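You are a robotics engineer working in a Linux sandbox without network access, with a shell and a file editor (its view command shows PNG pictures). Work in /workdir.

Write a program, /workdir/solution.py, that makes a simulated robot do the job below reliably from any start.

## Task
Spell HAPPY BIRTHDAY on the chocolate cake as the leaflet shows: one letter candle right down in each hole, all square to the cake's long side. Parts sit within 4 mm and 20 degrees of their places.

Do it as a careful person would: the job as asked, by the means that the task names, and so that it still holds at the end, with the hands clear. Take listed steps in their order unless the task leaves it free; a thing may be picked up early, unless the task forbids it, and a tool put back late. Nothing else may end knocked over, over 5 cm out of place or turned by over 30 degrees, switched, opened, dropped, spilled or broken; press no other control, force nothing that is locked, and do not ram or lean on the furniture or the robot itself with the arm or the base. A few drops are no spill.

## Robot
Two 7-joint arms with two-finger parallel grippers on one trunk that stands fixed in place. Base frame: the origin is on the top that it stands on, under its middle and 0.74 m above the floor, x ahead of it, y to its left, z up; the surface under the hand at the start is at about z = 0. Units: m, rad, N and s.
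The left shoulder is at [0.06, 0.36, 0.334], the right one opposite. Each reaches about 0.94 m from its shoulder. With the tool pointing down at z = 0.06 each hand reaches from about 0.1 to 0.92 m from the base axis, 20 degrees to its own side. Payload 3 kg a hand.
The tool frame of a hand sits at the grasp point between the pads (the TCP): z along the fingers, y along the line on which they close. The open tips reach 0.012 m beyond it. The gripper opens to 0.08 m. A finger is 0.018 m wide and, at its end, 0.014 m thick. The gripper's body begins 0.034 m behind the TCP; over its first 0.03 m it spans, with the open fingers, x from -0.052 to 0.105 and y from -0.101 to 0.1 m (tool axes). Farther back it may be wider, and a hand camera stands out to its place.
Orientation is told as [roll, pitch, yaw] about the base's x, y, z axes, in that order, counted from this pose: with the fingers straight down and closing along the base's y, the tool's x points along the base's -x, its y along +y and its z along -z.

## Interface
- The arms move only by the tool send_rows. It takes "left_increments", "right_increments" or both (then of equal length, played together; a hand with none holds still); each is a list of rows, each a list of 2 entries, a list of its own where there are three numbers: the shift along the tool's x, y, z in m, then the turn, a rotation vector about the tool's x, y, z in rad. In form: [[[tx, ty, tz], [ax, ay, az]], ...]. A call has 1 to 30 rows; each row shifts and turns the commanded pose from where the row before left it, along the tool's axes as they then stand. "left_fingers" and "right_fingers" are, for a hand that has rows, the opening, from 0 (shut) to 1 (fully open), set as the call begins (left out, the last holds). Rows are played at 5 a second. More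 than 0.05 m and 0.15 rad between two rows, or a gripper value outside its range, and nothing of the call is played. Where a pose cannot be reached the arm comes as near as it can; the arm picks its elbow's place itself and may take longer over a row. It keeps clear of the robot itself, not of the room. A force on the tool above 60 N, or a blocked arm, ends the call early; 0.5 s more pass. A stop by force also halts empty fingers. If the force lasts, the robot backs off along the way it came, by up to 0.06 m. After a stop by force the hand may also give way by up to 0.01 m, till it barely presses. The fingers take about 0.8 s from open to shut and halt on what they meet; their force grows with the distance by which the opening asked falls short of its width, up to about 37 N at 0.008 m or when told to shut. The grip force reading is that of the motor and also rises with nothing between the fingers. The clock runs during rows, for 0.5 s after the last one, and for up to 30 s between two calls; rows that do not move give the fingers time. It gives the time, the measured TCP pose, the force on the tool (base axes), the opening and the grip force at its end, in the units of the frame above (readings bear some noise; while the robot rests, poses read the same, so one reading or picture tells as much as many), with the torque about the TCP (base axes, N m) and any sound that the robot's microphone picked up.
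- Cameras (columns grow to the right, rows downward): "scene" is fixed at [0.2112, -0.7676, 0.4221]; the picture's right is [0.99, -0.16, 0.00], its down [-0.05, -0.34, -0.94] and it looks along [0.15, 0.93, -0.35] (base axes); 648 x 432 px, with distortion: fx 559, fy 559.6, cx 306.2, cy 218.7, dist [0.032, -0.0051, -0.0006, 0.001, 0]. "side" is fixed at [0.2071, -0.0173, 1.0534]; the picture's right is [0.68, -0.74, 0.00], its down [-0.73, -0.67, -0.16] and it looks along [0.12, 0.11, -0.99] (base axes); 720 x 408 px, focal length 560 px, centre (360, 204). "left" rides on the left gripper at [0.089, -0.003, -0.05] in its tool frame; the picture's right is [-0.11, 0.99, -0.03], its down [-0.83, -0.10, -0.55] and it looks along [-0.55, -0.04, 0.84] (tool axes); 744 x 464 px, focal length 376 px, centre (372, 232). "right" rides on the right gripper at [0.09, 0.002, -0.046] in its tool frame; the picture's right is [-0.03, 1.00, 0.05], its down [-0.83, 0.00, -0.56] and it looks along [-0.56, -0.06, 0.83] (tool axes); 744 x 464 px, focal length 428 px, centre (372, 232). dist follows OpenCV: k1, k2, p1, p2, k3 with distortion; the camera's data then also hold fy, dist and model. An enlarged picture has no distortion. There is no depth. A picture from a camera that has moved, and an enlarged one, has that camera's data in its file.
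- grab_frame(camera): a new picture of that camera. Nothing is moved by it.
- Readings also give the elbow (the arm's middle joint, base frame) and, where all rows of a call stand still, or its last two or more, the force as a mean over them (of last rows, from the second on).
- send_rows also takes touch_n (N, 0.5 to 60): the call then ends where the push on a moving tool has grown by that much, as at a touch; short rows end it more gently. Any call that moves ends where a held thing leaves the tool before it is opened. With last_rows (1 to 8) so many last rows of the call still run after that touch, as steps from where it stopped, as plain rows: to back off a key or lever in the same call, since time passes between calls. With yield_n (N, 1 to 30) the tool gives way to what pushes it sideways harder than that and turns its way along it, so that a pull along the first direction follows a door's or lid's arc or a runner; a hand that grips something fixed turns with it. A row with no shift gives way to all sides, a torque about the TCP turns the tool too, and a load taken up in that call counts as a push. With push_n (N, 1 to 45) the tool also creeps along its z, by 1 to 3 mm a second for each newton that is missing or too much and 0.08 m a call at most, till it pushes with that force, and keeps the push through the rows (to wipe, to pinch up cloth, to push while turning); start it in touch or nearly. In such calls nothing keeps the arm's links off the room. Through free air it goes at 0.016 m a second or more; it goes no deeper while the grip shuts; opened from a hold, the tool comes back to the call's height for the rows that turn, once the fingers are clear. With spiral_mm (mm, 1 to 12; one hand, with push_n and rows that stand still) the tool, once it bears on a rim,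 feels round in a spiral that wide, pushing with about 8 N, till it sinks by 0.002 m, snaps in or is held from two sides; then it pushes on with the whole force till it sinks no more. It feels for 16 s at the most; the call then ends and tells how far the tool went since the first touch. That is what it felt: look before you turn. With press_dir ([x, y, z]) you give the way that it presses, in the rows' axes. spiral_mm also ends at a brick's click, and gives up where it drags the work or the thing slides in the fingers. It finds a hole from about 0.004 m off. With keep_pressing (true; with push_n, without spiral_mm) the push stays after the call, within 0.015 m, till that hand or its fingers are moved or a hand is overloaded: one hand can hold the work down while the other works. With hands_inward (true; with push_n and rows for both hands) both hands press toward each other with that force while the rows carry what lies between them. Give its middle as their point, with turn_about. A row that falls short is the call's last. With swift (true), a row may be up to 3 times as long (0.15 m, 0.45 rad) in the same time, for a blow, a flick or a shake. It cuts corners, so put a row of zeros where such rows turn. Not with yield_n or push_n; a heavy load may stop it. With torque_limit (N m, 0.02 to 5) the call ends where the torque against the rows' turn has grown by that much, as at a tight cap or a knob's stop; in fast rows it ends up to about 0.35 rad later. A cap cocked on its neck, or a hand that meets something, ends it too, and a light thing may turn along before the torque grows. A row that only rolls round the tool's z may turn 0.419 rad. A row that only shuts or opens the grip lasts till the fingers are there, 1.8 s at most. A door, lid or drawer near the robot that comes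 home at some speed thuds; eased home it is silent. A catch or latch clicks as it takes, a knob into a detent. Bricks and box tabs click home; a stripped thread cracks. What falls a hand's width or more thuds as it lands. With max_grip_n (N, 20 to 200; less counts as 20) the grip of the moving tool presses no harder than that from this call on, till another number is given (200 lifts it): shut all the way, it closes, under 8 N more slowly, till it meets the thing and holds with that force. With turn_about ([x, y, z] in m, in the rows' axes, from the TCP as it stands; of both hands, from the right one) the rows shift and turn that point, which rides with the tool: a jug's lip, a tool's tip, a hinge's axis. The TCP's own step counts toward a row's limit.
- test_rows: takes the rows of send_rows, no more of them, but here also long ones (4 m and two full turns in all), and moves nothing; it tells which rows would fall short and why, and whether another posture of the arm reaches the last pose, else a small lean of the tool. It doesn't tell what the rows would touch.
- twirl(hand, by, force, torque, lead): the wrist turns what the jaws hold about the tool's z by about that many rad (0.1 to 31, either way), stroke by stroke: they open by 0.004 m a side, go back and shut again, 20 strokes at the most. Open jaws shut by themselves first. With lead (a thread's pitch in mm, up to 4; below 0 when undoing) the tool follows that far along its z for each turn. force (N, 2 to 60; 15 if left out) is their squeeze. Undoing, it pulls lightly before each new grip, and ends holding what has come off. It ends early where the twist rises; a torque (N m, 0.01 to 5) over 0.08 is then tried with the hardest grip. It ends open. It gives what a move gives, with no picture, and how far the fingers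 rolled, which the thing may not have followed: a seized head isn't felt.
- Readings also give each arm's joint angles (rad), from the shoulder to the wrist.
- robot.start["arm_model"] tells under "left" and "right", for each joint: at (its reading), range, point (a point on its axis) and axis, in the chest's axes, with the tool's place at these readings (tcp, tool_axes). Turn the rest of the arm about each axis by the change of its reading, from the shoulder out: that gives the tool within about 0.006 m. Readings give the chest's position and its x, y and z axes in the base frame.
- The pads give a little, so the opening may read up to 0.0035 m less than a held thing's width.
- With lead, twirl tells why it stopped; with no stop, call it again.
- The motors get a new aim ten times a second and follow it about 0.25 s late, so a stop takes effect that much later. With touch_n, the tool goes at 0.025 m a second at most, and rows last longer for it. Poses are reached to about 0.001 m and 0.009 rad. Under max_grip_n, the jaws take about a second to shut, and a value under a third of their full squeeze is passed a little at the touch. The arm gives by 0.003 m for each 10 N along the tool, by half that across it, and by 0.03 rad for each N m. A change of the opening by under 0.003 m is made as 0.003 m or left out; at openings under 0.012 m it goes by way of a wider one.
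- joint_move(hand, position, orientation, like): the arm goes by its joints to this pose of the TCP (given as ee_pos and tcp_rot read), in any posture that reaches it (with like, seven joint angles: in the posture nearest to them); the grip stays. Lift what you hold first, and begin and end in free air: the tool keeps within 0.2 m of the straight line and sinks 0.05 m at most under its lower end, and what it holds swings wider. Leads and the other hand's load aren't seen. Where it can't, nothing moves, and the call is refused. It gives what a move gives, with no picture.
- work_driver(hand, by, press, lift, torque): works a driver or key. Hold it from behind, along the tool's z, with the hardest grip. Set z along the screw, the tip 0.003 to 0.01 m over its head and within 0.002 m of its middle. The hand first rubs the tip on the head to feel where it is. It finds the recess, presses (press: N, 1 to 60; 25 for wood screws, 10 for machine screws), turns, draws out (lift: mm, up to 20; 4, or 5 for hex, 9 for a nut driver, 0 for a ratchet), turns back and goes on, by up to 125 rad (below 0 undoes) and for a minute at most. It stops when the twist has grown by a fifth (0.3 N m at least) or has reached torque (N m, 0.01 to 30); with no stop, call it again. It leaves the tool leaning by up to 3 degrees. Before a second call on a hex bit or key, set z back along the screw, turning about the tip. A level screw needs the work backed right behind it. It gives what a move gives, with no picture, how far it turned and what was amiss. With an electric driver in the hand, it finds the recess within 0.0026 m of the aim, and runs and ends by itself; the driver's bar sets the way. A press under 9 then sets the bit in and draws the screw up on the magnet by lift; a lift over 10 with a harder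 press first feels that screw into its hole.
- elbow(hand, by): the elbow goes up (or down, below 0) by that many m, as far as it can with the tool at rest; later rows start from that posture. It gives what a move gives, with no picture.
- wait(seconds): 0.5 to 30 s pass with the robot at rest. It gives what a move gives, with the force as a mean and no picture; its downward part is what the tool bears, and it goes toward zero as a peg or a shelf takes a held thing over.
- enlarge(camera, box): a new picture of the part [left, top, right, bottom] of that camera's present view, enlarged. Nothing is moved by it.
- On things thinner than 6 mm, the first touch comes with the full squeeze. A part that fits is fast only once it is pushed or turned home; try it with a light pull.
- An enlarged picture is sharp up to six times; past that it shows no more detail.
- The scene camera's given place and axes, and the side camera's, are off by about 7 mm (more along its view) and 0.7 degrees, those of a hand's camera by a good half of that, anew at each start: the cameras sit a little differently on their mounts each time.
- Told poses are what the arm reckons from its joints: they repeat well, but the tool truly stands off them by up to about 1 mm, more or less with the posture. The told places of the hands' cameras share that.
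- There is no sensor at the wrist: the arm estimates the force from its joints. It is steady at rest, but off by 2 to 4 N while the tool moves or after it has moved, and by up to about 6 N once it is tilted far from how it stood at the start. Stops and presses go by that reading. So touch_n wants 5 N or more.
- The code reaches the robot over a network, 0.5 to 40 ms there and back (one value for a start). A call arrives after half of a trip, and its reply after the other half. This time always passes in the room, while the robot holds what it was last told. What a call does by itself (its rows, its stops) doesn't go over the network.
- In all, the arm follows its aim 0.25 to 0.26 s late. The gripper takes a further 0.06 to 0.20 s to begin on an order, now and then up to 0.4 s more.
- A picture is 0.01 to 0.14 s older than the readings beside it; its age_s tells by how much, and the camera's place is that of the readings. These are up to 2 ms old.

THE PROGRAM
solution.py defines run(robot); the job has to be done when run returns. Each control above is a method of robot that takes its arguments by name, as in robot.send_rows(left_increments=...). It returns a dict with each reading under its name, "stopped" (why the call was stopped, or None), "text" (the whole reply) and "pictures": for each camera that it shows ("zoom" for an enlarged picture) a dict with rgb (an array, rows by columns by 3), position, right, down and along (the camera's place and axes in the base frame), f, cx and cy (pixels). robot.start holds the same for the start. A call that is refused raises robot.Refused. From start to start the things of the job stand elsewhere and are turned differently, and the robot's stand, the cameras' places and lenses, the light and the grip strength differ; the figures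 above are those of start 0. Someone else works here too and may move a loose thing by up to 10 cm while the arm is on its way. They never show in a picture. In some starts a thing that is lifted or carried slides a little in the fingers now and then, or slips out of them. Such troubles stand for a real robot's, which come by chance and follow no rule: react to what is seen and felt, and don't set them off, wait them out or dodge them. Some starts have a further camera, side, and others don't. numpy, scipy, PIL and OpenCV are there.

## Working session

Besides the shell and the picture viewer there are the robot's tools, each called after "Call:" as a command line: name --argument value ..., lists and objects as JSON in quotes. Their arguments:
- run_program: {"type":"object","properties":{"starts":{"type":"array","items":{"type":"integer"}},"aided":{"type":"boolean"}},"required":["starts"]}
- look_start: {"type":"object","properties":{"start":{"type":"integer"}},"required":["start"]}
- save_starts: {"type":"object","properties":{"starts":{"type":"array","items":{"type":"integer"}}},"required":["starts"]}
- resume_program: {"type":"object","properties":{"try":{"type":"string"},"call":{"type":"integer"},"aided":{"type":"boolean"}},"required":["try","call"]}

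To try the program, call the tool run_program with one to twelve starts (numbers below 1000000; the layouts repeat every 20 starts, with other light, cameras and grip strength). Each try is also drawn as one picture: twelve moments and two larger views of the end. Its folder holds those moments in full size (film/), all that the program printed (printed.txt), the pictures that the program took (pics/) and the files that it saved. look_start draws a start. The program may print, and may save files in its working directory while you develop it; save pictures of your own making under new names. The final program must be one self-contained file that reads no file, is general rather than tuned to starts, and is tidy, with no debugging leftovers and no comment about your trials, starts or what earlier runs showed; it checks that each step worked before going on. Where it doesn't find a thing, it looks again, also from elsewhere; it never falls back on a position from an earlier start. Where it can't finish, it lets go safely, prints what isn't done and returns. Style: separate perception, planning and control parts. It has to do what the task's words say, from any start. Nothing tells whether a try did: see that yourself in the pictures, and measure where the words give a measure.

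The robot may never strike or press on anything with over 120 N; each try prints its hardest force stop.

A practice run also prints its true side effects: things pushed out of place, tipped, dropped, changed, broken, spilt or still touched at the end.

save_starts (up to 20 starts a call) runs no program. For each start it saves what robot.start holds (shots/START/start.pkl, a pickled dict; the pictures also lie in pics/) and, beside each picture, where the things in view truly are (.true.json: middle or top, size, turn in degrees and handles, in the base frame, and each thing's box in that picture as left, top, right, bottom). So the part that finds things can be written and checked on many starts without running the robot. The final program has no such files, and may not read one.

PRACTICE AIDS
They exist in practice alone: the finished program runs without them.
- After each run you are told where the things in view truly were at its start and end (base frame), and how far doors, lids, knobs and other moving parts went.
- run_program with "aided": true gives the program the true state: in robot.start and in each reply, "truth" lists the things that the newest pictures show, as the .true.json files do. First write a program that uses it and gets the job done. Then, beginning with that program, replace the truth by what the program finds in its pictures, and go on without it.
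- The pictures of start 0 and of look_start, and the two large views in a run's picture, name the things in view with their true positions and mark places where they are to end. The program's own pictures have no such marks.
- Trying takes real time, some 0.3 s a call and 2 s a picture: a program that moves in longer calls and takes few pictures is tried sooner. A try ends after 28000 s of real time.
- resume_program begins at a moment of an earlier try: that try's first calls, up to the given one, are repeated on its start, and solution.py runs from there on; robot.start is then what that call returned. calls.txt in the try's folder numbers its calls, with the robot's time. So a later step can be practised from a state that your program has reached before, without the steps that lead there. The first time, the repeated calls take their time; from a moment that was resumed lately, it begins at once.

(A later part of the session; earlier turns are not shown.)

Call:
resume_program --try "021_start10" --call 418 --aided true

```text
start 10: the program ran to its end; ended at 690 s after 10 calls; force stops 0; side effects: candle t9 is still touched; picture: runs/022_start10/film.png
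truly, at the start (base frame, m): chocolate sheet cake middle [0.289, -0.072, 0.031], turned 159.0 degrees; letter h candle middle [0.45, -0.327, 0.032], turned -98.0 degrees; letter a candle middle [0.35, 0.21, 0.032], turned -120.0 degrees; letter p candle middle [0.374, -0.323, 0.032], turned -102.0 degrees; letter p candle middle [0.276, 0.225, 0.032], turned -110.0 degrees; letter y candle middle [0.373, 0.327, 0.032], turned -113.0 degrees; letter b candle middle [0.201, 0.239, 0.032], turned -96.0 degrees; letter i candle middle [0.447, -0.386, 0.032], turned -96.0 degrees; letter r candle middle [0.299, -0.26, 0.032], turned -95.0 degrees; letter t candle middle [0.361, 0.27, 0.032], turned -106.0 degrees; letter h candle middle [0.299, 0.341, 0.032], turned -103.0 degrees; letter d candle middle [0.45, -0.264, 0.032], turned -80.0 degrees; letter a candle middle [0.374, -0.262, 0.032], turned -84.0 degrees; letter y candle middle [0.288, 0.282, 0.032], turned -92.0 degrees; birthday greeting leaflet middle [0.585, -0.073, 0.127], turned -85.0 degrees; small candle stand middle [0.373, -0.324, 0.007], turned -92.0 degrees
truly, at the end (base frame, m): chocolate sheet cake middle [0.289, -0.072, 0.031], turned 159.0 degrees; letter h candle middle [0.334, -0.125, 0.068], turned -22.0 degrees; letter a candle middle [0.306, -0.114, 0.068], turned 160.0 degrees; letter p candle middle [0.278, -0.102, 0.068], turned 159.0 degrees; letter p candle middle [0.25, -0.092, 0.068], turned 159.0 degrees; letter y candle middle [0.221, -0.079, 0.068], turned 159.0 degrees; letter b candle middle [0.4, -0.08, 0.068], turned 159.0 degrees; letter i candle middle [0.371, -0.068, 0.068], turned -21.0 degrees; letter r candle middle [0.344, -0.059, 0.068], turned 158.0 degrees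; letter t candle middle [0.315, -0.049, 0.072], turned 161.0 degrees; letter h candle middle [0.299, 0.341, 0.032], turned -103.0 degrees; letter d candle middle [0.45, -0.264, 0.032], turned -80.0 degrees; letter a candle middle [0.374, -0.262, 0.032], turned -84.0 degrees; letter y candle middle [0.288, 0.282, 0.032], turned -92.0 degrees; birthday greeting leaflet middle [0.585, -0.073, 0.127], turned -85.0 degrees; small candle stand middle [0.373, -0.324, 0.007], turned -92.0 degrees
move [[0, 0, 0], [0, 0, 0]] [ 0.3154 -0.0479  0.0914] 0.0088 17.2 [3.5 0.8 0.2] [(array([ 0.5, -0.2, 19.4]), 160.0, 0)] [[0.289, -0.072, 0.031]] None
fing 0.013 [ 0.3156 -0.0481  0.0912] 0.0128 0.0 [ 4.9  1.2 -0.4] [(array([ 0.3, -1. , 19.2]), 160.0, 4)] [[0.289, -0.072, 0.031]] None
fing 0.000 [ 0.3155 -0.0481  0.0912] 0.0088 39.4 [ 3.3  0.8 -0.7] [(array([ 0.6, -0. , 19.2]), 160.0, 1)] [[0.289, -0.072, 0.031]] None
fing 0.013 [ 0.3155 -0.0481  0.0912] 0.0128 0.1 [2.8 0.8 0.1] [(array([ 0.2, -1. , 19.2]), 160.0, 3)] [[0.289, -0.072, 0.031]] None
fing 0.016 [ 0.3161 -0.047   0.0911] 0.0156 0.1 [ 3.6  4.2 -1.5] [(array([ 0.4, -2.2, 19.1]), 160.0, 4)] [[0.289, -0.072, 0.031]] None
move [[0, 0, 0.001], [0, 0, 0]] [ 0.3161 -0.047   0.091 ] 0.0156 0.0 [ 3.1  3.8 -1.3] [(array([ 0.4, -2.2, 19. ]), 160.0, 4)] [[0.289, -0.072, 0.031]] stopped in row 4 (left hand): the force on the tool changed by as much as was asked; the commanded pose now lies on the row's line, as far along as the tool got
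move [[0, 0, 0], [0, 0.03, 0]] [ 0.3174 -0.0475  0.0911] 0.0156 0.1 [-3.7  4.9  1.5] [(array([ 0.8, -2.1, 19.2]), 160.0, 5)] [[0.289, -0.072, 0.031]] None
move [[0, 0, 0], [0, -0.03, 0]] [ 0.3138 -0.0463  0.0911] 0.0152 0.1 [ 7.7  5.6 -4.5] [(array([ 0.2, -1.4, 19.1]), 160.0, 5)] [[0.289, -0.072, 0.031]] None
move [[0, 0, 0], [0, 0.03, 0]] [ 0.3157 -0.0468  0.0911] 0.0152 0.0 [ 4.8  4.5 -3.7] [(array([ 0.3, -1.3, 19.1]), 160.0, 4)] [[0.289, -0.072, 0.031]] None
fing 0.020 [ 0.3162 -0.0452  0.0913] 0.0192 0.0 [ 1.6  5.9 -2.3] [(array([-0.1, -3.9, 19.3]), 161.0, 4)] [[0.289, -0.072, 0.031]] None
```

```bash
cd /workdir; sed -n '393,406p' runs/021_start10/calls.txt | tr '\n' ';'; awk '$1>=393 && $1<=407' runs/021_start10/log.txt | sed 's/array//g; s/  */ /g' | cut -c1-170; echo; for s in 7 8 9 11 12 13 14; do python - <<EOF
import re
L=open('/workdir/runs/021_start$s/log.txt').read().split('PICK')
print($s,[ (b.split()[1],sorted(set(re.findall(r'send_ \[.*?\] (0\.\d+)',b)))) for b in L[1:] if b.split()[1] in 'TIH'])
EOF
done
```

```text
393 645.2 s joint_move;394 646.8 s joint_move;395 648.5 s joint_move;396 650.1 s joint_move;397 650.1 s test_rows;398 650.2 s enlarge;399 652.2 s send_rows;400 652.2 s enlarge;401 654.5 s send_rows;402 656.6 s send_rows;403 658.8 s send_rows;404 660.7 s send_rows;405 662.4 s joint_move;406 663.8 s joint_move; 393 639 113/ 823 seated R sup 0.84 [] tip [-0.4 -0.4 0.9] mid [-0.9 0.2 0.8] rot [-0.7 -0.6 0.2] true err [-0.3 -0.5 2. ] tilt 1 yaw 159.0
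 393 639 115/ 826 PICK 8 T left [0.362 0.269 0.002] w 9 tilt 0.0 1.26 [-0.546 -0.73 1.004 2.91 0.825 0.872 0.999]
 400 650 115/ 833 confirm T sup 0.95 [] tip [-0.4 -0.7 0. ] mid [-0.4 -0.7 0. ] rot [-0. -0. -0.1] true err [0.3 0.6 1. ] tilt 2 yaw -106.0
 402 652 115/ 835 confirm T sup 0.96 [] tip [-0.2 0. 0. ] mid [-0.2 0. 0. ] rot [-0. -0. -0.] true err [0.3 0.7 1.1] tilt 2 yaw -106.0
 405 657 115/ 841 send_ [0.362 0.271 0.09 ] 0.0096 [-1.9, 0.9, 0.3] [(([ 0.9, -0.4, 18.5]), 1)]
 406 659 115/ 843 send_ [0.362 0.27 0.188] 0.0096 [-1.9, 1.8, -1.3] [(([ 0.9, -0.2, 19.2]), 1)]
 407 661 115/ 845 joint [0.361 0.096 0.203] 0.0096 [-1.4, 0.8, -1.4] [(([ 0.9, -0.3, 18.5]), 3)]

7 [('H', ['0.0094']), ('I', ['0.0094']), ('T', ['0.0094']), ('H', ['0.0094'])]
8 [('H', ['0.0086']), ('I', ['0.0086']), ('T', ['0.0086']), ('H', ['0.0086'])]
9 [('H', ['0.0093']), ('I', ['0.0093']), ('T', ['0.0093']), ('H', []), ('H', ['0.0092', '0.0093'])]
11 [('H', ['0.0084', '0.0087']), ('I', []), ('I', ['0.0084']), ('T', ['0.0084']), ('H', ['0.0084'])]
12 [('H', ['0.0243']), ('I', ['0.0093']), ('T', ['0.0093']), ('H', []), ('H', ['0.009'])]
13 [('H', ['0.0089']), ('I', ['0.0089']), ('T', ['0.0089']), ('H', ['0.0089'])]
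14 [('H', ['0.0089']), ('I', ['0.0092']), ('T', ['0.0092']), ('H', ['0.0092'])]
```

```bash
cd /workdir && cat > solution.py <<'EOF'
import numpy as np
from scipy.spatial.transform import Rotation
def run(robot):
    def st(r):
        R=Rotation.from_euler('xyz',r['left_tcp_rot']).as_matrix()@np.diag([-1.,1,-1]); p=np.array(r['left_ee_pos'])
        t=[t for t in r.get('truth',[]) if t['name'].startswith('letter t')][0]
        return '%.1f %s y%d t%d Fy %.0f'%(r['left_width']*1000,((np.array(t['centre'])-p)@R*1000).round(1),t['yaw'],t['tilt'],(np.array(r['left_ft_force'])@R)[1]),abs(((np.array(t['centre'])-p)@R*1000)[1])
    Z=[[0,0,0],[0,0,0]]
    def f(w,**k): return robot.send_rows(left_increments=[Z]*4,left_fingers=w/0.08,**k)
    def m(x,z): return robot.send_rows(left_increments=[[[x/1000,0,z/1000],[0,0,0]]])
    cx=cz=0
    for z,xs in ((-4,(0,0.5,1,1.5,-0.5,-1,-1.5,0,2,2.5)),(0,(5.5,4.5,-5.5,0,0.5,1,1.5,-0.5,-1,-1.5,0,2))):
        for x in xs:
            m(x-cx,z-cz-3); m(0,3); cx,cz=x,z
            a=f(0,max_grip_n=20); m(0,-4); m(0,3); b=f(0.022); m(0,1); print(z,x,st(a)[0],'|',st(b)[0])
            if st(b)[1]>3: print('STUCK'); return
EOF
```

```text
(no output)
```

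Call:
resume_program --try "021_start10" --call 401 --aided true

```text
start 10: the program ran to its end; ended at 814 s after 154 calls; force stops 0; side effects: the hand isn't clear of candle t9; picture: runs/023_start10/film.png
truly, at the start (base frame, m): chocolate sheet cake middle [0.289, -0.072, 0.031], turned 159.0 degrees; letter h candle middle [0.45, -0.327, 0.032], turned -98.0 degrees; letter a candle middle [0.35, 0.21, 0.032], turned -120.0 degrees; letter p candle middle [0.374, -0.323, 0.032], turned -102.0 degrees; letter p candle middle [0.276, 0.225, 0.032], turned -110.0 degrees; letter y candle middle [0.373, 0.327, 0.032], turned -113.0 degrees; letter b candle middle [0.201, 0.239, 0.032], turned -96.0 degrees; letter i candle middle [0.447, -0.386, 0.032], turned -96.0 degrees; letter r candle middle [0.299, -0.26, 0.032], turned -95.0 degrees; letter t candle middle [0.361, 0.27, 0.032], turned -106.0 degrees; letter h candle middle [0.299, 0.341, 0.032], turned -103.0 degrees; letter d candle middle [0.45, -0.264, 0.032], turned -80.0 degrees; letter a candle middle [0.374, -0.262, 0.032], turned -84.0 degrees; letter y candle middle [0.288, 0.282, 0.032], turned -92.0 degrees; birthday greeting leaflet middle [0.585, -0.073, 0.127], turned -85.0 degrees; small candle stand middle [0.373, -0.324, 0.007], turned -92.0 degrees
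truly, at the end (base frame, m): chocolate sheet cake middle [0.289, -0.072, 0.031], turned 159.0 degrees; letter h candle middle [0.334, -0.125, 0.068], turned -22.0 degrees; letter a candle middle [0.305, -0.114, 0.068], turned 160.0 degrees; letter p candle middle [0.278, -0.102, 0.068], turned 159.0 degrees; letter p candle middle [0.25, -0.091, 0.068], turned 159.0 degrees; letter y candle middle [0.222, -0.08, 0.068], turned 159.0 degrees; letter b candle middle [0.4, -0.081, 0.068], turned 159.0 degrees; letter i candle middle [0.371, -0.068, 0.068], turned -22.0 degrees; letter r candle middle [0.344, -0.059, 0.068], turned 158.0 degrees; letter t candle middle [0.363, 0.274, 0.032], turned -107.0 degrees; letter h candle middle [0.302, 0.345, 0.032], turned -105.0 degrees; letter d candle middle [0.45, -0.264, 0.032], turned -80.0 degrees; letter a candle middle [0.374, -0.262, 0.032], turned -84.0 degrees; letter y candle middle [0.288, 0.288, 0.032], turned -90.0 degrees; large candle stand middle [0.289, 0.287, 0.007], turned -101.0 degrees; birthday greeting leaflet middle [0.585, -0.073, 0.127], turned -85.0 degrees
-4 0 9.2 [ 0.4 -0.7 22.4] y-106 t3 Fy 1 | 22.0 [ 0.1 -0.5 23.2] y-106 t5 Fy 2
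-4 0.5 9.2 [-0.3 -0.9 22.6] y-106 t5 Fy 1 | 22.0 [ 0.  -0.7 23.5] y-106 t5 Fy 3
-4 1 9.2 [-0.6  0.1 22.4] y-106 t5 Fy 3 | 22.0 [-0.6  0.1 23.8] y-106 t5 Fy 3
-4 1.5 9.2 [-1.  -0.9 22.1] y-106 t5 Fy 1 | 22.0 [-1.3 -0.4 23.1] y-106 t5 Fy 1
-4 -0.5 9.2 [ 1.1 -0.2 22.6] y-106 t5 Fy 2 | 22.0 [ 1.2 -0.1 23.9] y-106 t5 Fy 2
-4 -1 9.2 [ 1.5  0.1 22.9] y-106 t5 Fy 2 | 22.0 [ 1.4 -1.  23.8] y-106 t5 Fy 2
-4 -1.5 9.2 [ 1.6 -0.8 22.6] y-106 t5 Fy 1 | 22.0 [ 2.  -0.1 23.6] y-106 t5 Fy 2
-4 0 9.2 [ 0.5 -0.3 22.6] y-106 t5 Fy 2 | 22.0 [ 0.2 -0.5 23.6] y-106 t5 Fy 3
-4 2 9.2 [-1.3  0.2 22.6] y-106 t5 Fy 3 | 22.0 [-1.4  0.1 23.4] y-106 t5 Fy 0
-4 2.5 9.2 [-2.2  0.  22.6] y-106 t5 Fy 2 | 22.0 [-2.5 -0.8 23.1] y-106 t5 Fy 1
0 5.5 9.2 [-5.8 -0.4 18.7] y-106 t5 Fy 3 | 22.0 [-5.4 -0.1 19.6] y-106 t5 Fy 3
0 4.5 9.2 [-3.9 -0.1 18.2] y-106 t5 Fy 2 | 22.0 [-4.1 -0.3 19.3] y-107 t5 Fy 1
0 -5.5 9.2 [ 6.   0.2 18.8] y-106 t5 Fy 2 | 22.0 [ 5.9  0.1 19.4] y-106 t5 Fy 1
0 0 9.2 [ 0.3 -0.8 18.2] y-106 t5 Fy 3 | 22.0 [ 0.5 -0.6 19.6] y-106 t5 Fy 2
0 0.5 9.2 [-0.1 -0.8 18.5] y-106 t4 Fy 2 | 22.0 [-0.2 -0.9 19.1] y-106 t5 Fy 1
0 1 9.2 [-1.  -0.9 18.4] y-106 t5 Fy 2 | 22.0 [-0.9 -0.5 19.5] y-106 t5 Fy 1
0 1.5 9.2 [-1.2 -0.6 18.4] y-106 t5 Fy 3 | 22.0 [-1.  -0.7 19.5] y-107 t5 Fy 2
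0 -0.5 9.2 [-1.9 -0.6 18.9] y-106 t1 Fy -0 | 22.0 [-2.5 -0.6 19.4] y-107 t4 Fy 1
0 -1 9.2 [-2.  -0.9 19.1] y-106 t2 Fy -0 | 22.0 [-2.3 -0.5 19.4] y-106 t3 Fy 3
0 -1.5 9.2 [-2.8 -0.4 18.8] y-106 t3 Fy 1 | 22.0 [-2.5 -0.1 19.8] y-106 t5 Fy 2
0 0 9.2 [-3.6  0.  18.7] y-106 t5 Fy 2 | 22.0 [-3.6 -0.3 20. ] y-106 t5 Fy 1
0 2 8.8 [-5.8 -0.5 18.5] y-107 t5 Fy 2 | 22.0 [-5.9 -0.5 19.6] y-107 t5 Fy 3
```

```bash
cd /workdir && cat > solution.py <<'EOF'
import numpy as np
from collections import Counter
from scipy.spatial.transform import Rotation
def run(robot):
    rnd=np.random.default_rng(3)
    def st(r):
        R=Rotation.from_euler('xyz',r['left_tcp_rot']).as_matrix()@np.diag([-1.,1,-1]); p=np.array(r['left_ee_pos'])
        t=[t for t in r['truth'] if t['name'].startswith('letter t')][0]; s=[t for t in r['truth'] if t['name'].startswith('letter h') and t['centre'][1]>0.2]
        return (np.array(t['centre'])-p)@R*1000,t['yaw'],round(r['left_width']*1000,1),(np.array(r['left_ft_force'])@R).round(0),np.array(s[0]['centre'])*1000 if s else np.zeros(3),np.degrees(r['left_tcp_rot'][2])
    Z=[[0,0,0],[0,0,0]]
    def f(w,**k): return robot.send_rows(left_increments=[Z]*2,left_fingers=w/0.08,**k)
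    def m(x,y,z,a=0): return robot.send_rows(left_increments=[[[x/1000,y/1000,z/1000],[0,0,a]]])
    b=st(m(0,0,0)); cz=0; ca=0
    for name,x0,z0,n in (('aside',5,0,40),('shallow',0,-4,40),('old',0,0,70)):
        W=Counter()
        for k in range(n):
            x=b[0][0]+x0+rnd.uniform(-1.2,1.2); z=z0+rnd.uniform(-1,1); a=rnd.uniform(-0.04,0.04)
            m(x,0,z-cz-2,a-ca); c=st(m(0,0,2)); cz,ca=z,a
            g=st(f(0,max_grip_n=20)); b=st(f(0.022)); W[g[2]]+=1
            if abs(g[0][0]-c[0][0])>1.3 or np.abs(g[3]-c[3]).max()>5 or np.abs(b[4]-c[4]).max()>1.5 or abs(g[2]-9.2)>0.5 or abs(b[0][1]-c[0][1])>2.5: print(name,k,c[0].round(1),g[0].round(1),g[2],g[3],b[0].round(1),b[3],b[4]-c[4])
            if abs(b[0][1])>4: print('STUCK'); return
            if abs(b[0][1])>1.3: m(0,b[0][1]/2,0)
        print(name,dict(W))
EOF
```

```text
(no output)
```

Call:
resume_program --try "021_start10" --call 401 --aided true

```text
start 10: the program ran to its end; ended at 1312 s after 603 calls; force stops 1, the hardest at 60 N; side effects: the hand isn't clear of candle t9; picture: runs/024_start10/film.png
truly, at the start (base frame, m): chocolate sheet cake middle [0.289, -0.072, 0.031], turned 159.0 degrees; letter h candle middle [0.45, -0.327, 0.032], turned -98.0 degrees; letter a candle middle [0.35, 0.21, 0.032], turned -120.0 degrees; letter p candle middle [0.374, -0.323, 0.032], turned -102.0 degrees; letter p candle middle [0.276, 0.225, 0.032], turned -110.0 degrees; letter y candle middle [0.373, 0.327, 0.032], turned -113.0 degrees; letter b candle middle [0.201, 0.239, 0.032], turned -96.0 degrees; letter i candle middle [0.447, -0.386, 0.032], turned -96.0 degrees; letter r candle middle [0.299, -0.26, 0.032], turned -95.0 degrees; letter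 t candle middle [0.361, 0.27, 0.032], turned -106.0 degrees; letter h candle middle [0.299, 0.341, 0.032], turned -103.0 degrees; letter d candle middle [0.45, -0.264, 0.032], turned -80.0 degrees; letter a candle middle [0.374, -0.262, 0.032], turned -84.0 degrees; letter y candle middle [0.288, 0.282, 0.032], turned -92.0 degrees; birthday greeting leaflet middle [0.585, -0.073, 0.127], turned -85.0 degrees; small candle stand middle [0.373, -0.324, 0.007], turned -92.0 degrees
truly, at the end (base frame, m): chocolate sheet cake middle [0.289, -0.072, 0.031], turned 159.0 degrees; letter h candle middle [0.334, -0.125, 0.068], turned -22.0 degrees; letter a candle middle [0.305, -0.114, 0.068], turned 160.0 degrees; letter p candle middle [0.278, -0.102, 0.068], turned 159.0 degrees; letter p candle middle [0.25, -0.091, 0.068], turned 159.0 degrees; letter y candle middle [0.222, -0.08, 0.068], turned 159.0 degrees; letter b candle middle [0.4, -0.081, 0.068], turned 159.0 degrees; letter i candle middle [0.371, -0.068, 0.068], turned -22.0 degrees; letter r candle middle [0.344, -0.059, 0.068], turned 158.0 degrees; letter t candle middle [0.362, 0.269, 0.031], turned -104.0 degrees; letter h candle middle [0.299, 0.344, 0.032], turned -105.0 degrees; letter d candle middle [0.45, -0.264, 0.032], turned -80.0 degrees; letter a candle middle [0.374, -0.262, 0.032], turned -84.0 degrees; letter y candle middle [0.287, 0.285, 0.032], turned -90.0 degrees; large candle stand middle [0.287, 0.283, 0.007], turned -102.0 degrees; birthday greeting leaflet middle [0.585, -0.073, 0.127], turned -85.0 degrees
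aside 23 [-5.6 -0.7 18.1] [-5.6 -0.7 18.1] 9.2 [-2.  2. -1.] [-4.7  2.1 18.1] [-2.  2. -0.] [0. 0. 0.]
aside {9.2: 32, 8.8: 8}
shallow {9.2: 40}
old 2 [-0.5 -0.8 18.4] [-3.4 -0.1 19.1] 9.2 [-2.  2. -0.] [-1.5 -0.6 19.1] [-2.  2. -0.] [-2.  7.  0.]
old 24 [ 0.1 -0.8 19.1] [ 0.4  0.2 19.3] 9.2 [-1.  2.  1.] [ 1.2 -1.  19.3] [-1.  2.  1.] [-1. -2.  0.]
old 39 [-0.2 -0.7 19.3] [ 2.  -0.4 18.4] 9.2 [ 0.  2. -1.] [ 3.1 -0.6 19.3] [-2.  1.  1.] [ 4. -4.  0.]
old {9.2: 70}
```

```bash
cd /workdir && cat build.sh && wc -l src/*.py && cat src/a_head.py src/b_models.py
```

```text
#!/bin/bash
cd /workdir
cat src/*.py > solution.py
[ "$1" = dev ] && cat tmp/devtail.py >> solution.py
python -c "import ast;ast.parse(open('/workdir/solution.py').read())"; wc -l solution.py
  133 src/a_head.py
  222 src/b_models.py
   73 src/c1_pic.py
  142 src/c2_cake.py
  252 src/c3_candle.py
   85 src/c4_stand.py
  219 src/d_plan.py
  315 src/e_choose.py
  122 src/f_control.py
  358 src/g_job.py
 1921 total
"""Spell HAPPY BIRTHDAY on the cake with the letter candles.

One hand carries a candle while the other hand's camera watches. Both cameras measure the spike
against the rings on the cake, and the spike is then led down into its hole.

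Parts: geometry, models of the things, perception, planning, control, and the job itself.
"""
from collections import Counter
from dataclasses import dataclass, field, replace
from itertools import combinations, product
from operator import itemgetter

import cv2
import numpy as np
from scipy.optimize import least_squares, linear_sum_assignment
from scipy.sparse.csgraph import dijkstra
from scipy.spatial.transform import Rotation

HANDS = ("left", "right")
OTHER = {"left": "right", "right": "left"}
SIDE = {"left": 1.0, "right": -1.0}
MM = 0.001
X, Y, Z = np.eye(3)
TOOL_DOWN = np.diag([-1.0, 1.0, -1.0])
first = itemgetter(0)


class Setback(Exception):
    """A step did not work; the job gets clear and tries again."""


class Refusal(Setback):
    """The robot would not make a move."""


class Surprise(Setback):
    """Things aren't where they were; the job has to take stock anew."""


# ======================================================================================
# Geometry
# ======================================================================================

def unit(v):
    v = np.asarray(v, float)
    return v / np.maximum(np.linalg.norm(v, axis=-1, keepdims=True), 1e-12)


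def turn(rotvec):
    return Rotation.from_rotvec(rotvec).as_matrix()


def rotvec_of(matrix):
    return Rotation.from_matrix(matrix).as_rotvec()


def angle_between(a, b):
    return float(np.arccos(np.clip(unit(a) @ unit(b), -1, 1)))


def swing(a, b):
    """The smallest rotation that takes direction a to direction b."""
    return turn(unit(np.cross(a, b)) * angle_between(a, b))


def direction(azimuth, elevation):
    return np.array([np.cos(azimuth) * np.cos(elevation), np.sin(azimuth) * np.cos(elevation), np.sin(elevation)])


def around(points, reach):
    return (np.reshape(points, (-1, 1, 3)) + reach * np.vstack([np.eye(3), -np.eye(3)])).reshape(-1, 3)


class Pose:
    """A rigid transform: rotation R, then shift p."""

    def __init__(self, p=(0, 0, 0), R=np.eye(3)):
        self.p, self.R = np.array(p, float), np.array(R, float)

    def __matmul__(self, other):
        return Pose(self(other.p), self.R @ other.R)

    def __call__(self, points):
        return np.asarray(points) @ self.R.T + self.p

    def inv(self):
        return Pose(-self.R.T @ self.p, self.R.T)

    def local(self, points):
        return (np.asarray(points) - self.p) @ self.R

    def shifted(self, shift):
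        return Pose(self.p + shift, self.R)

    def angle_to(self, other):
        return np.linalg.norm(rotvec_of(self.R.T @ other.R))

    def nudged(self, twist):
        """Moved by (shift, rotation vector) in its own axes."""
        return self @ Pose(twist[:3], turn(twist[3:6]))


@dataclass
class Box:
    pose: Pose
    half: np.ndarray

    @staticmethod
    def between(frame, low, high):
        low, high = np.asarray(low, float), np.asarray(high, float)
        return Box(frame @ Pose((low + high) / 2), np.abs(high - low) / 2)

    def distance(self, points):
        d = np.abs(self.pose.local(points)) - self.half
        return np.linalg.norm(np.maximum(d, 0), axis=-1) + np.minimum(d.max(axis=-1), 0)

    def hides(self, eye, points):
        """For each point, whether the box lies on the line of sight to it."""
        start = self.pose.local(eye)
        step = self.pose.local(points) - start
        step = np.where(np.abs(step) < 1e-9, 1e-9, step)
        a, b = (-self.half - start) / step, (self.half - start) / step
        enter, leave = np.minimum(a, b).max(axis=-1), np.maximum(a, b).min(axis=-1)
        return (enter < leave) & (enter < 1) & (leave > 0)


def hidden(eye, points, boxes):
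    mask = np.zeros(np.shape(points)[:-1], bool)
    for box in boxes:
        mask |= box.hides(eye, points)
    return mask


# ======================================================================================
# Models of the things. Sizes are nominal; one scale, measured on the cake, applies to all.
# ======================================================================================

GREETING = "HAPPYBIRTHDAY"                  # in the order of the leaflet's steps
WORK_CENTRE = np.array([0.35, 0, 0.065])    # the middle of the table in front of the robot, at a cake's height

# Cake frame: origin in the middle of its top, x to the reader's right, y away from the reader.
HOLES = np.array([(30 * (k - 2), 32, 0) for k in range(5)] + [(30 * (k - 3.5), -32, 0) for k in range(8)]) * MM
RING_INNER, RING_OUTER = 2.6 * MM, 5.3 * MM
RING_RIM = 6 * MM * np.array([X, Y, -X, -Y])
BORDER, INSIDE_BORDER = (np.array([(t, side * (75.6 - inset), 0) for t in range(-110, 111, 20) for side in (-1, 1)]
                                  + [(side * (128.7 - inset), t, 0) for t in range(-56, 57, 14) for side in (-1, 1)]) * MM
                         for inset in (0, 9))
CAKE_HEIGHT, CAKE_DEPTH = 66.8 * MM, 24.8 * MM
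STAND_HEIGHT, STAND_DEPTH = 26 * MM, 19.5 * MM
LEAFLET_SIZE = (0.42, 0.315)                # at the most

# Candle frame: origin at the spike's tip, z up the spike, x to the reader's right.
SPIKE_LENGTH, SPIKE_RADIUS, POINT_LENGTH, POINT_RADIUS = 30 * MM, 1.7 * MM, 4 * MM, 0.3 * MM
LETTER_HEIGHT, LETTER_THICKNESS, STROKE_RADIUS = 32 * MM, 9 * MM, 3.5 * MM


def bowl(u, v, width, height):
    return [(u + width * np.sin(t), v + height * np.cos(t)) for t in np.linspace(0, np.pi, 8)]


STEM = [(-9, 0), (-9, 25)]
STROKES = {                                 # middle lines of the strokes, in mm
    "H": [STEM, [(9, 0), (9, 25)], [(-9, 12), (9, 12)]],
    "A": [[(-9.5, 0), (0, 25), (9.5, 0)], [(-7, 6), (7, 6)]],
    "P": [STEM + bowl(2, 18, 7, 7) + [(-9, 11)]],
    "Y": [[(0, 0), (0, 12.5)], [(-9, 25), (0, 12.5), (9, 25)]],
    "B": [STEM + bowl(1, 19, 6, 6) + [(-9, 13)], [(-9, 13)] + bowl(2.5, 6.5, 6.5, 6.5) + [(-9, 0)]],
    "I": [[(0, 0), (0, 25)], [(-5, 0), (5, 0)], [(-5, 25), (5, 25)]],
    "R": [STEM + bowl(2, 18, 7, 7) + [(-9, 11)], [(0, 11), (9, 0)]],
    "T": [[(0, 0), (0, 25)], [(-9, 25), (9, 25)]],
    "D": [STEM + bowl(-2, 12.5, 11, 12.5) + [(-9, 0)]],
}
SYMMETRIC = "HAYIT"                         # these read the same from both sides

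# Colours as (log red/green, log blue/green). The white D counts as grey.
GREY, WOOD, CHOCOLATE = (0.0, 0.0), (0.21, -0.3), (0.32, -0.08)
COLOURS = {"H": (0.47, 0.19), "A": (0.15, -0.85), "P": (-0.45, 0.26), "Y": (-0.5, -0.52), "B": (0.5, -0.62),
           "I": (0.27, 0.54), "R": (0.92, 0.02), "T": (-0.85, -0.04), "D": GREY}


class Shape:
    """The solid of one letter candle."""

    def __init__(self, letter, scale):
        self.letter, self.scale = letter, scale
        self.radius, self.half_thickness = STROKE_RADIUS * scale, LETTER_THICKNESS * scale / 2
        self.length = (SPIKE_LENGTH + LETTER_HEIGHT) * scale
        self.middle = (SPIKE_LENGTH + LETTER_HEIGHT / 2) * scale * Z
        lines = [np.array([(u * MM, 0, v * MM + SPIKE_LENGTH + STROKE_RADIUS) for u, v in line]) * scale
                 for line in STROKES[letter]]
        self.corners = np.unique(np.vstack(lines), axis=0)
        self.segments = np.array([pair for line in lines for pair in zip(line, line[1:])])
        self.half_width = self.corners[:, 0].max() + self.radius
        circle = np.array([(np.cos(t), 0, np.sin(t)) for t in np.arange(20) * np.pi / 10])
        disc = np.vstack([circle * self.radius + side * self.half_thickness * Y for side in (-1, 1)])
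        self.pieces = (self.segments[:, :, None] + disc).reshape(len(self.segments), -1, 3)
        rim = [(corner, normal) for corner in self.corners for normal in circle]
        for a, b in self.segments:
            count = int(np.linalg.norm(b - a) / (1.1 * MM)) + 1
            rim += [(a + (b - a) * (k + 0.5) / count, side * unit(np.cross(b - a, Y)))
                    for k in range(count) for side in (-1, 1)]
        bases, normals = np.array(rim).transpose(1, 0, 2)
        outer = self.on_outline(bases + self.radius * normals)
        self.rim, self.rim_normals = (bases + self.radius * normals)[outer], normals[outer]

    def on_outline(self, points):
        a, span = self.segments[:, 0], self.segments[:, 1] - self.segments[:, 0]
        t = np.clip(np.sum((points[:, None] - a) * span, -1) / np.sum(span ** 2, -1), 0, 1)
        return np.linalg.norm(points[:, None] - a - t[..., None] * span, axis=-1).min(1) > 0.995 * self.radius

    def letter_edges(self, eye):
        """Points where the letter's surface turns away from the eye, with their outward directions."""
        points, tangents, outward = [], [], []
        for side in (-1, 1):
            rim = self.rim + side * self.half_thickness * Y
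            edge = (np.sum((eye - rim) * self.rim_normals, 1) > 0) != (side * eye[1] > self.half_thickness)
            points.append(rim[edge])
            tangents.append(np.cross(self.rim_normals[edge], Y))
            outward.append(self.rim_normals[edge] + side * Y)
            normals = side * unit(np.cross(eye - self.corners, Y))
            outer = self.on_outline(self.corners + self.radius * normals)
            for depth in np.linspace(-0.8, 0.8, 7) * self.half_thickness:
                points.append((self.corners + self.radius * normals)[outer] + depth * Y)
                tangents.append(np.tile(Y, (outer.sum(), 1)))
                outward.append(normals[outer])
        points = np.vstack(points)
        normals = unit(np.cross(np.vstack(tangents), eye - points))
        return points, normals * np.sign(np.sum(normals * np.vstack(outward), 1, keepdims=True))

    def spike_edges(self, eye):
        heights = np.r_[np.linspace(0.1, 0.9, 8) * POINT_LENGTH, np.linspace(POINT_LENGTH + MM, SPIKE_LENGTH, 26)]
        radii = np.interp(heights, [0, POINT_LENGTH], [POINT_RADIUS, SPIKE_RADIUS])[:, None] * self.scale
        taper = np.where(heights < POINT_LENGTH, (SPIKE_RADIUS - POINT_RADIUS) / POINT_LENGTH, 0)[:, None]
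        axis = heights[:, None] * self.scale * Z
        toward = unit(eye * [1, 1, 0])
        lean = np.clip(taper * (eye - axis)[:, 2:] / max(eye @ toward, MM), -0.95, 0.95)
        radial = np.vstack([lean * toward + side * np.sqrt(1 - lean ** 2) * np.cross(Z, toward) for side in (-1, 1)])
        twice = (2, 1)
        return np.tile(axis, twice) + np.tile(radii, twice) * radial, unit(radial - np.tile(taper, twice) * Z)


@dataclass(eq=False)
class Candle:
    shape: Shape
    pose: Pose
    colour: np.ndarray

    @property
    def letter(self):
        return self.shape.letter

    @property
    def middle(self):
        return self.pose(self.shape.middle)

    @property
    def upright(self):
        return self.pose.R[2, 2] > 0.9

    def box(self, margin=0.0, wick=0.0):
        half = np.array([self.shape.half_width, self.shape.half_thickness, LETTER_HEIGHT * self.shape.scale / 2]) + margin
        return Box.between(self.pose, self.shape.middle - half, self.shape.middle + half + wick * Z)

    def turned(self, rotvec):
        """Its pose after a turn about the letter's middle, in its own axes."""
        R = self.pose.R @ turn(rotvec)
        return Pose(self.middle - R @ self.shape.middle, R)


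@dataclass
class Cake:
    pose: Pose
    scale: float

    @property
    def holes(self):
        return self.pose(HOLES * self.scale)

    @property
    def table_height(self):
        return self.pose.p[2] - CAKE_HEIGHT * self.scale

    def box(self):
        """The cake up to the top of its piped border."""
        return Box.between(self.pose, np.array([-0.141, -0.088, -CAKE_HEIGHT]) * self.scale,
                           np.array([0.141, 0.088, 0.006]) * self.scale)

    def parts(self):
        """Boxes round its body and the four runs of its border."""
        corners = [((-141, -88, -CAKE_HEIGHT / MM), (141, 88, 1))]
        for side in (-1, 1):
            corners += [((-141, side * 68, 0), (141, side * 88, 6)), ((side * 121, -88, 0), (side * 141, 88, 6))]
        return [Box.between(self.pose, *np.array(pair) * MM * self.scale) for pair in corners]

    def is_plain(self, points):
        """For each point on its top, whether there is just icing: no ring and no border."""
        inside = (np.abs(self.pose.local(points)) < INSIDE_BORDER.max(0) * self.scale)[:, :2].all(1)
        return inside & (np.linalg.norm(points[:, None] - self.holes, axis=2).min(1) > 9 * MM)

    def reads_right(self, hole, candle):
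        """Whether this is the hole's letter, square to the long side and facing the reader."""
        facing = candle.pose.R[:, 0] @ self.pose.R[:, 0]
        return candle.letter == GREETING[hole] and (abs(facing) if candle.letter in SYMMETRIC else facing) > 0.99

    def seat(self, hole):
        """The pose of a candle that is right down in this hole."""
        return self.pose @ Pose((HOLES[hole] - CAKE_DEPTH * Z) * self.scale)


@dataclass
class Scene:
    """What is known of the things on the table."""

    cake: Cake = None
    leaflet: Box = None
    stands: list = field(default_factory=list)
    off_cake: list = field(default_factory=list)    # candles in the stands, or fallen
    on_cake: dict = field(default_factory=dict)     # candles in the cake, by hole
    done: set = field(default_factory=set)          # holes whose own letter sits right
    colours: dict = field(default_factory=COLOURS.copy)
    wood: tuple = WOOD
    chocolate: tuple = CHOCOLATE

    @property
    def backgrounds(self):
        return [self.wood, self.chocolate]

    @property
    def empty_holes(self):
        return [hole for hole in range(len(HOLES)) if hole not in self.on_cake]

    def remove(self, candle):
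        self.off_cake = [other for other in self.off_cake if other is not candle]
        self.on_cake = {hole: other for hole, other in self.on_cake.items() if other is not candle}

    def move_cake(self, cake):
        for candle in self.on_cake.values():
            candle.pose = cake.pose @ self.cake.pose.inv() @ candle.pose
        self.cake = cake

    def things(self, without=None):
        """Boxes round the leaflet and the candles."""
        candles = [candle for candle in [*self.off_cake, *self.on_cake.values()] if candle is not without]
        return [self.leaflet] * bool(self.leaflet) + [candle.box(MM, wick=4 * MM) for candle in candles]


def hand_boxes(tool, opening, mount):
    """Boxes round the fingers, the gripper, the wrist and, last, the camera."""
    boxes = [Box.between(tool, [-0.0115, side * opening / 2, top], [0.0115, side * (opening / 2 + thickness), bottom])
             for side in (-1, 1) for top, bottom, thickness in ((-0.012, 0.0125, 0.017), (-0.04, -0.005, 0.028))]
    return boxes + [Box.between(tool, [-0.03, -0.103, -0.11], [0.03, 0.103, -0.034]),
                    Box.between(tool, [-0.07, -0.07, -0.33], [0.07, 0.07, -0.1]),
                    Box.between(tool @ mount, [-0.022, -0.022, -0.04], [0.022, 0.022, 0.004])]
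```

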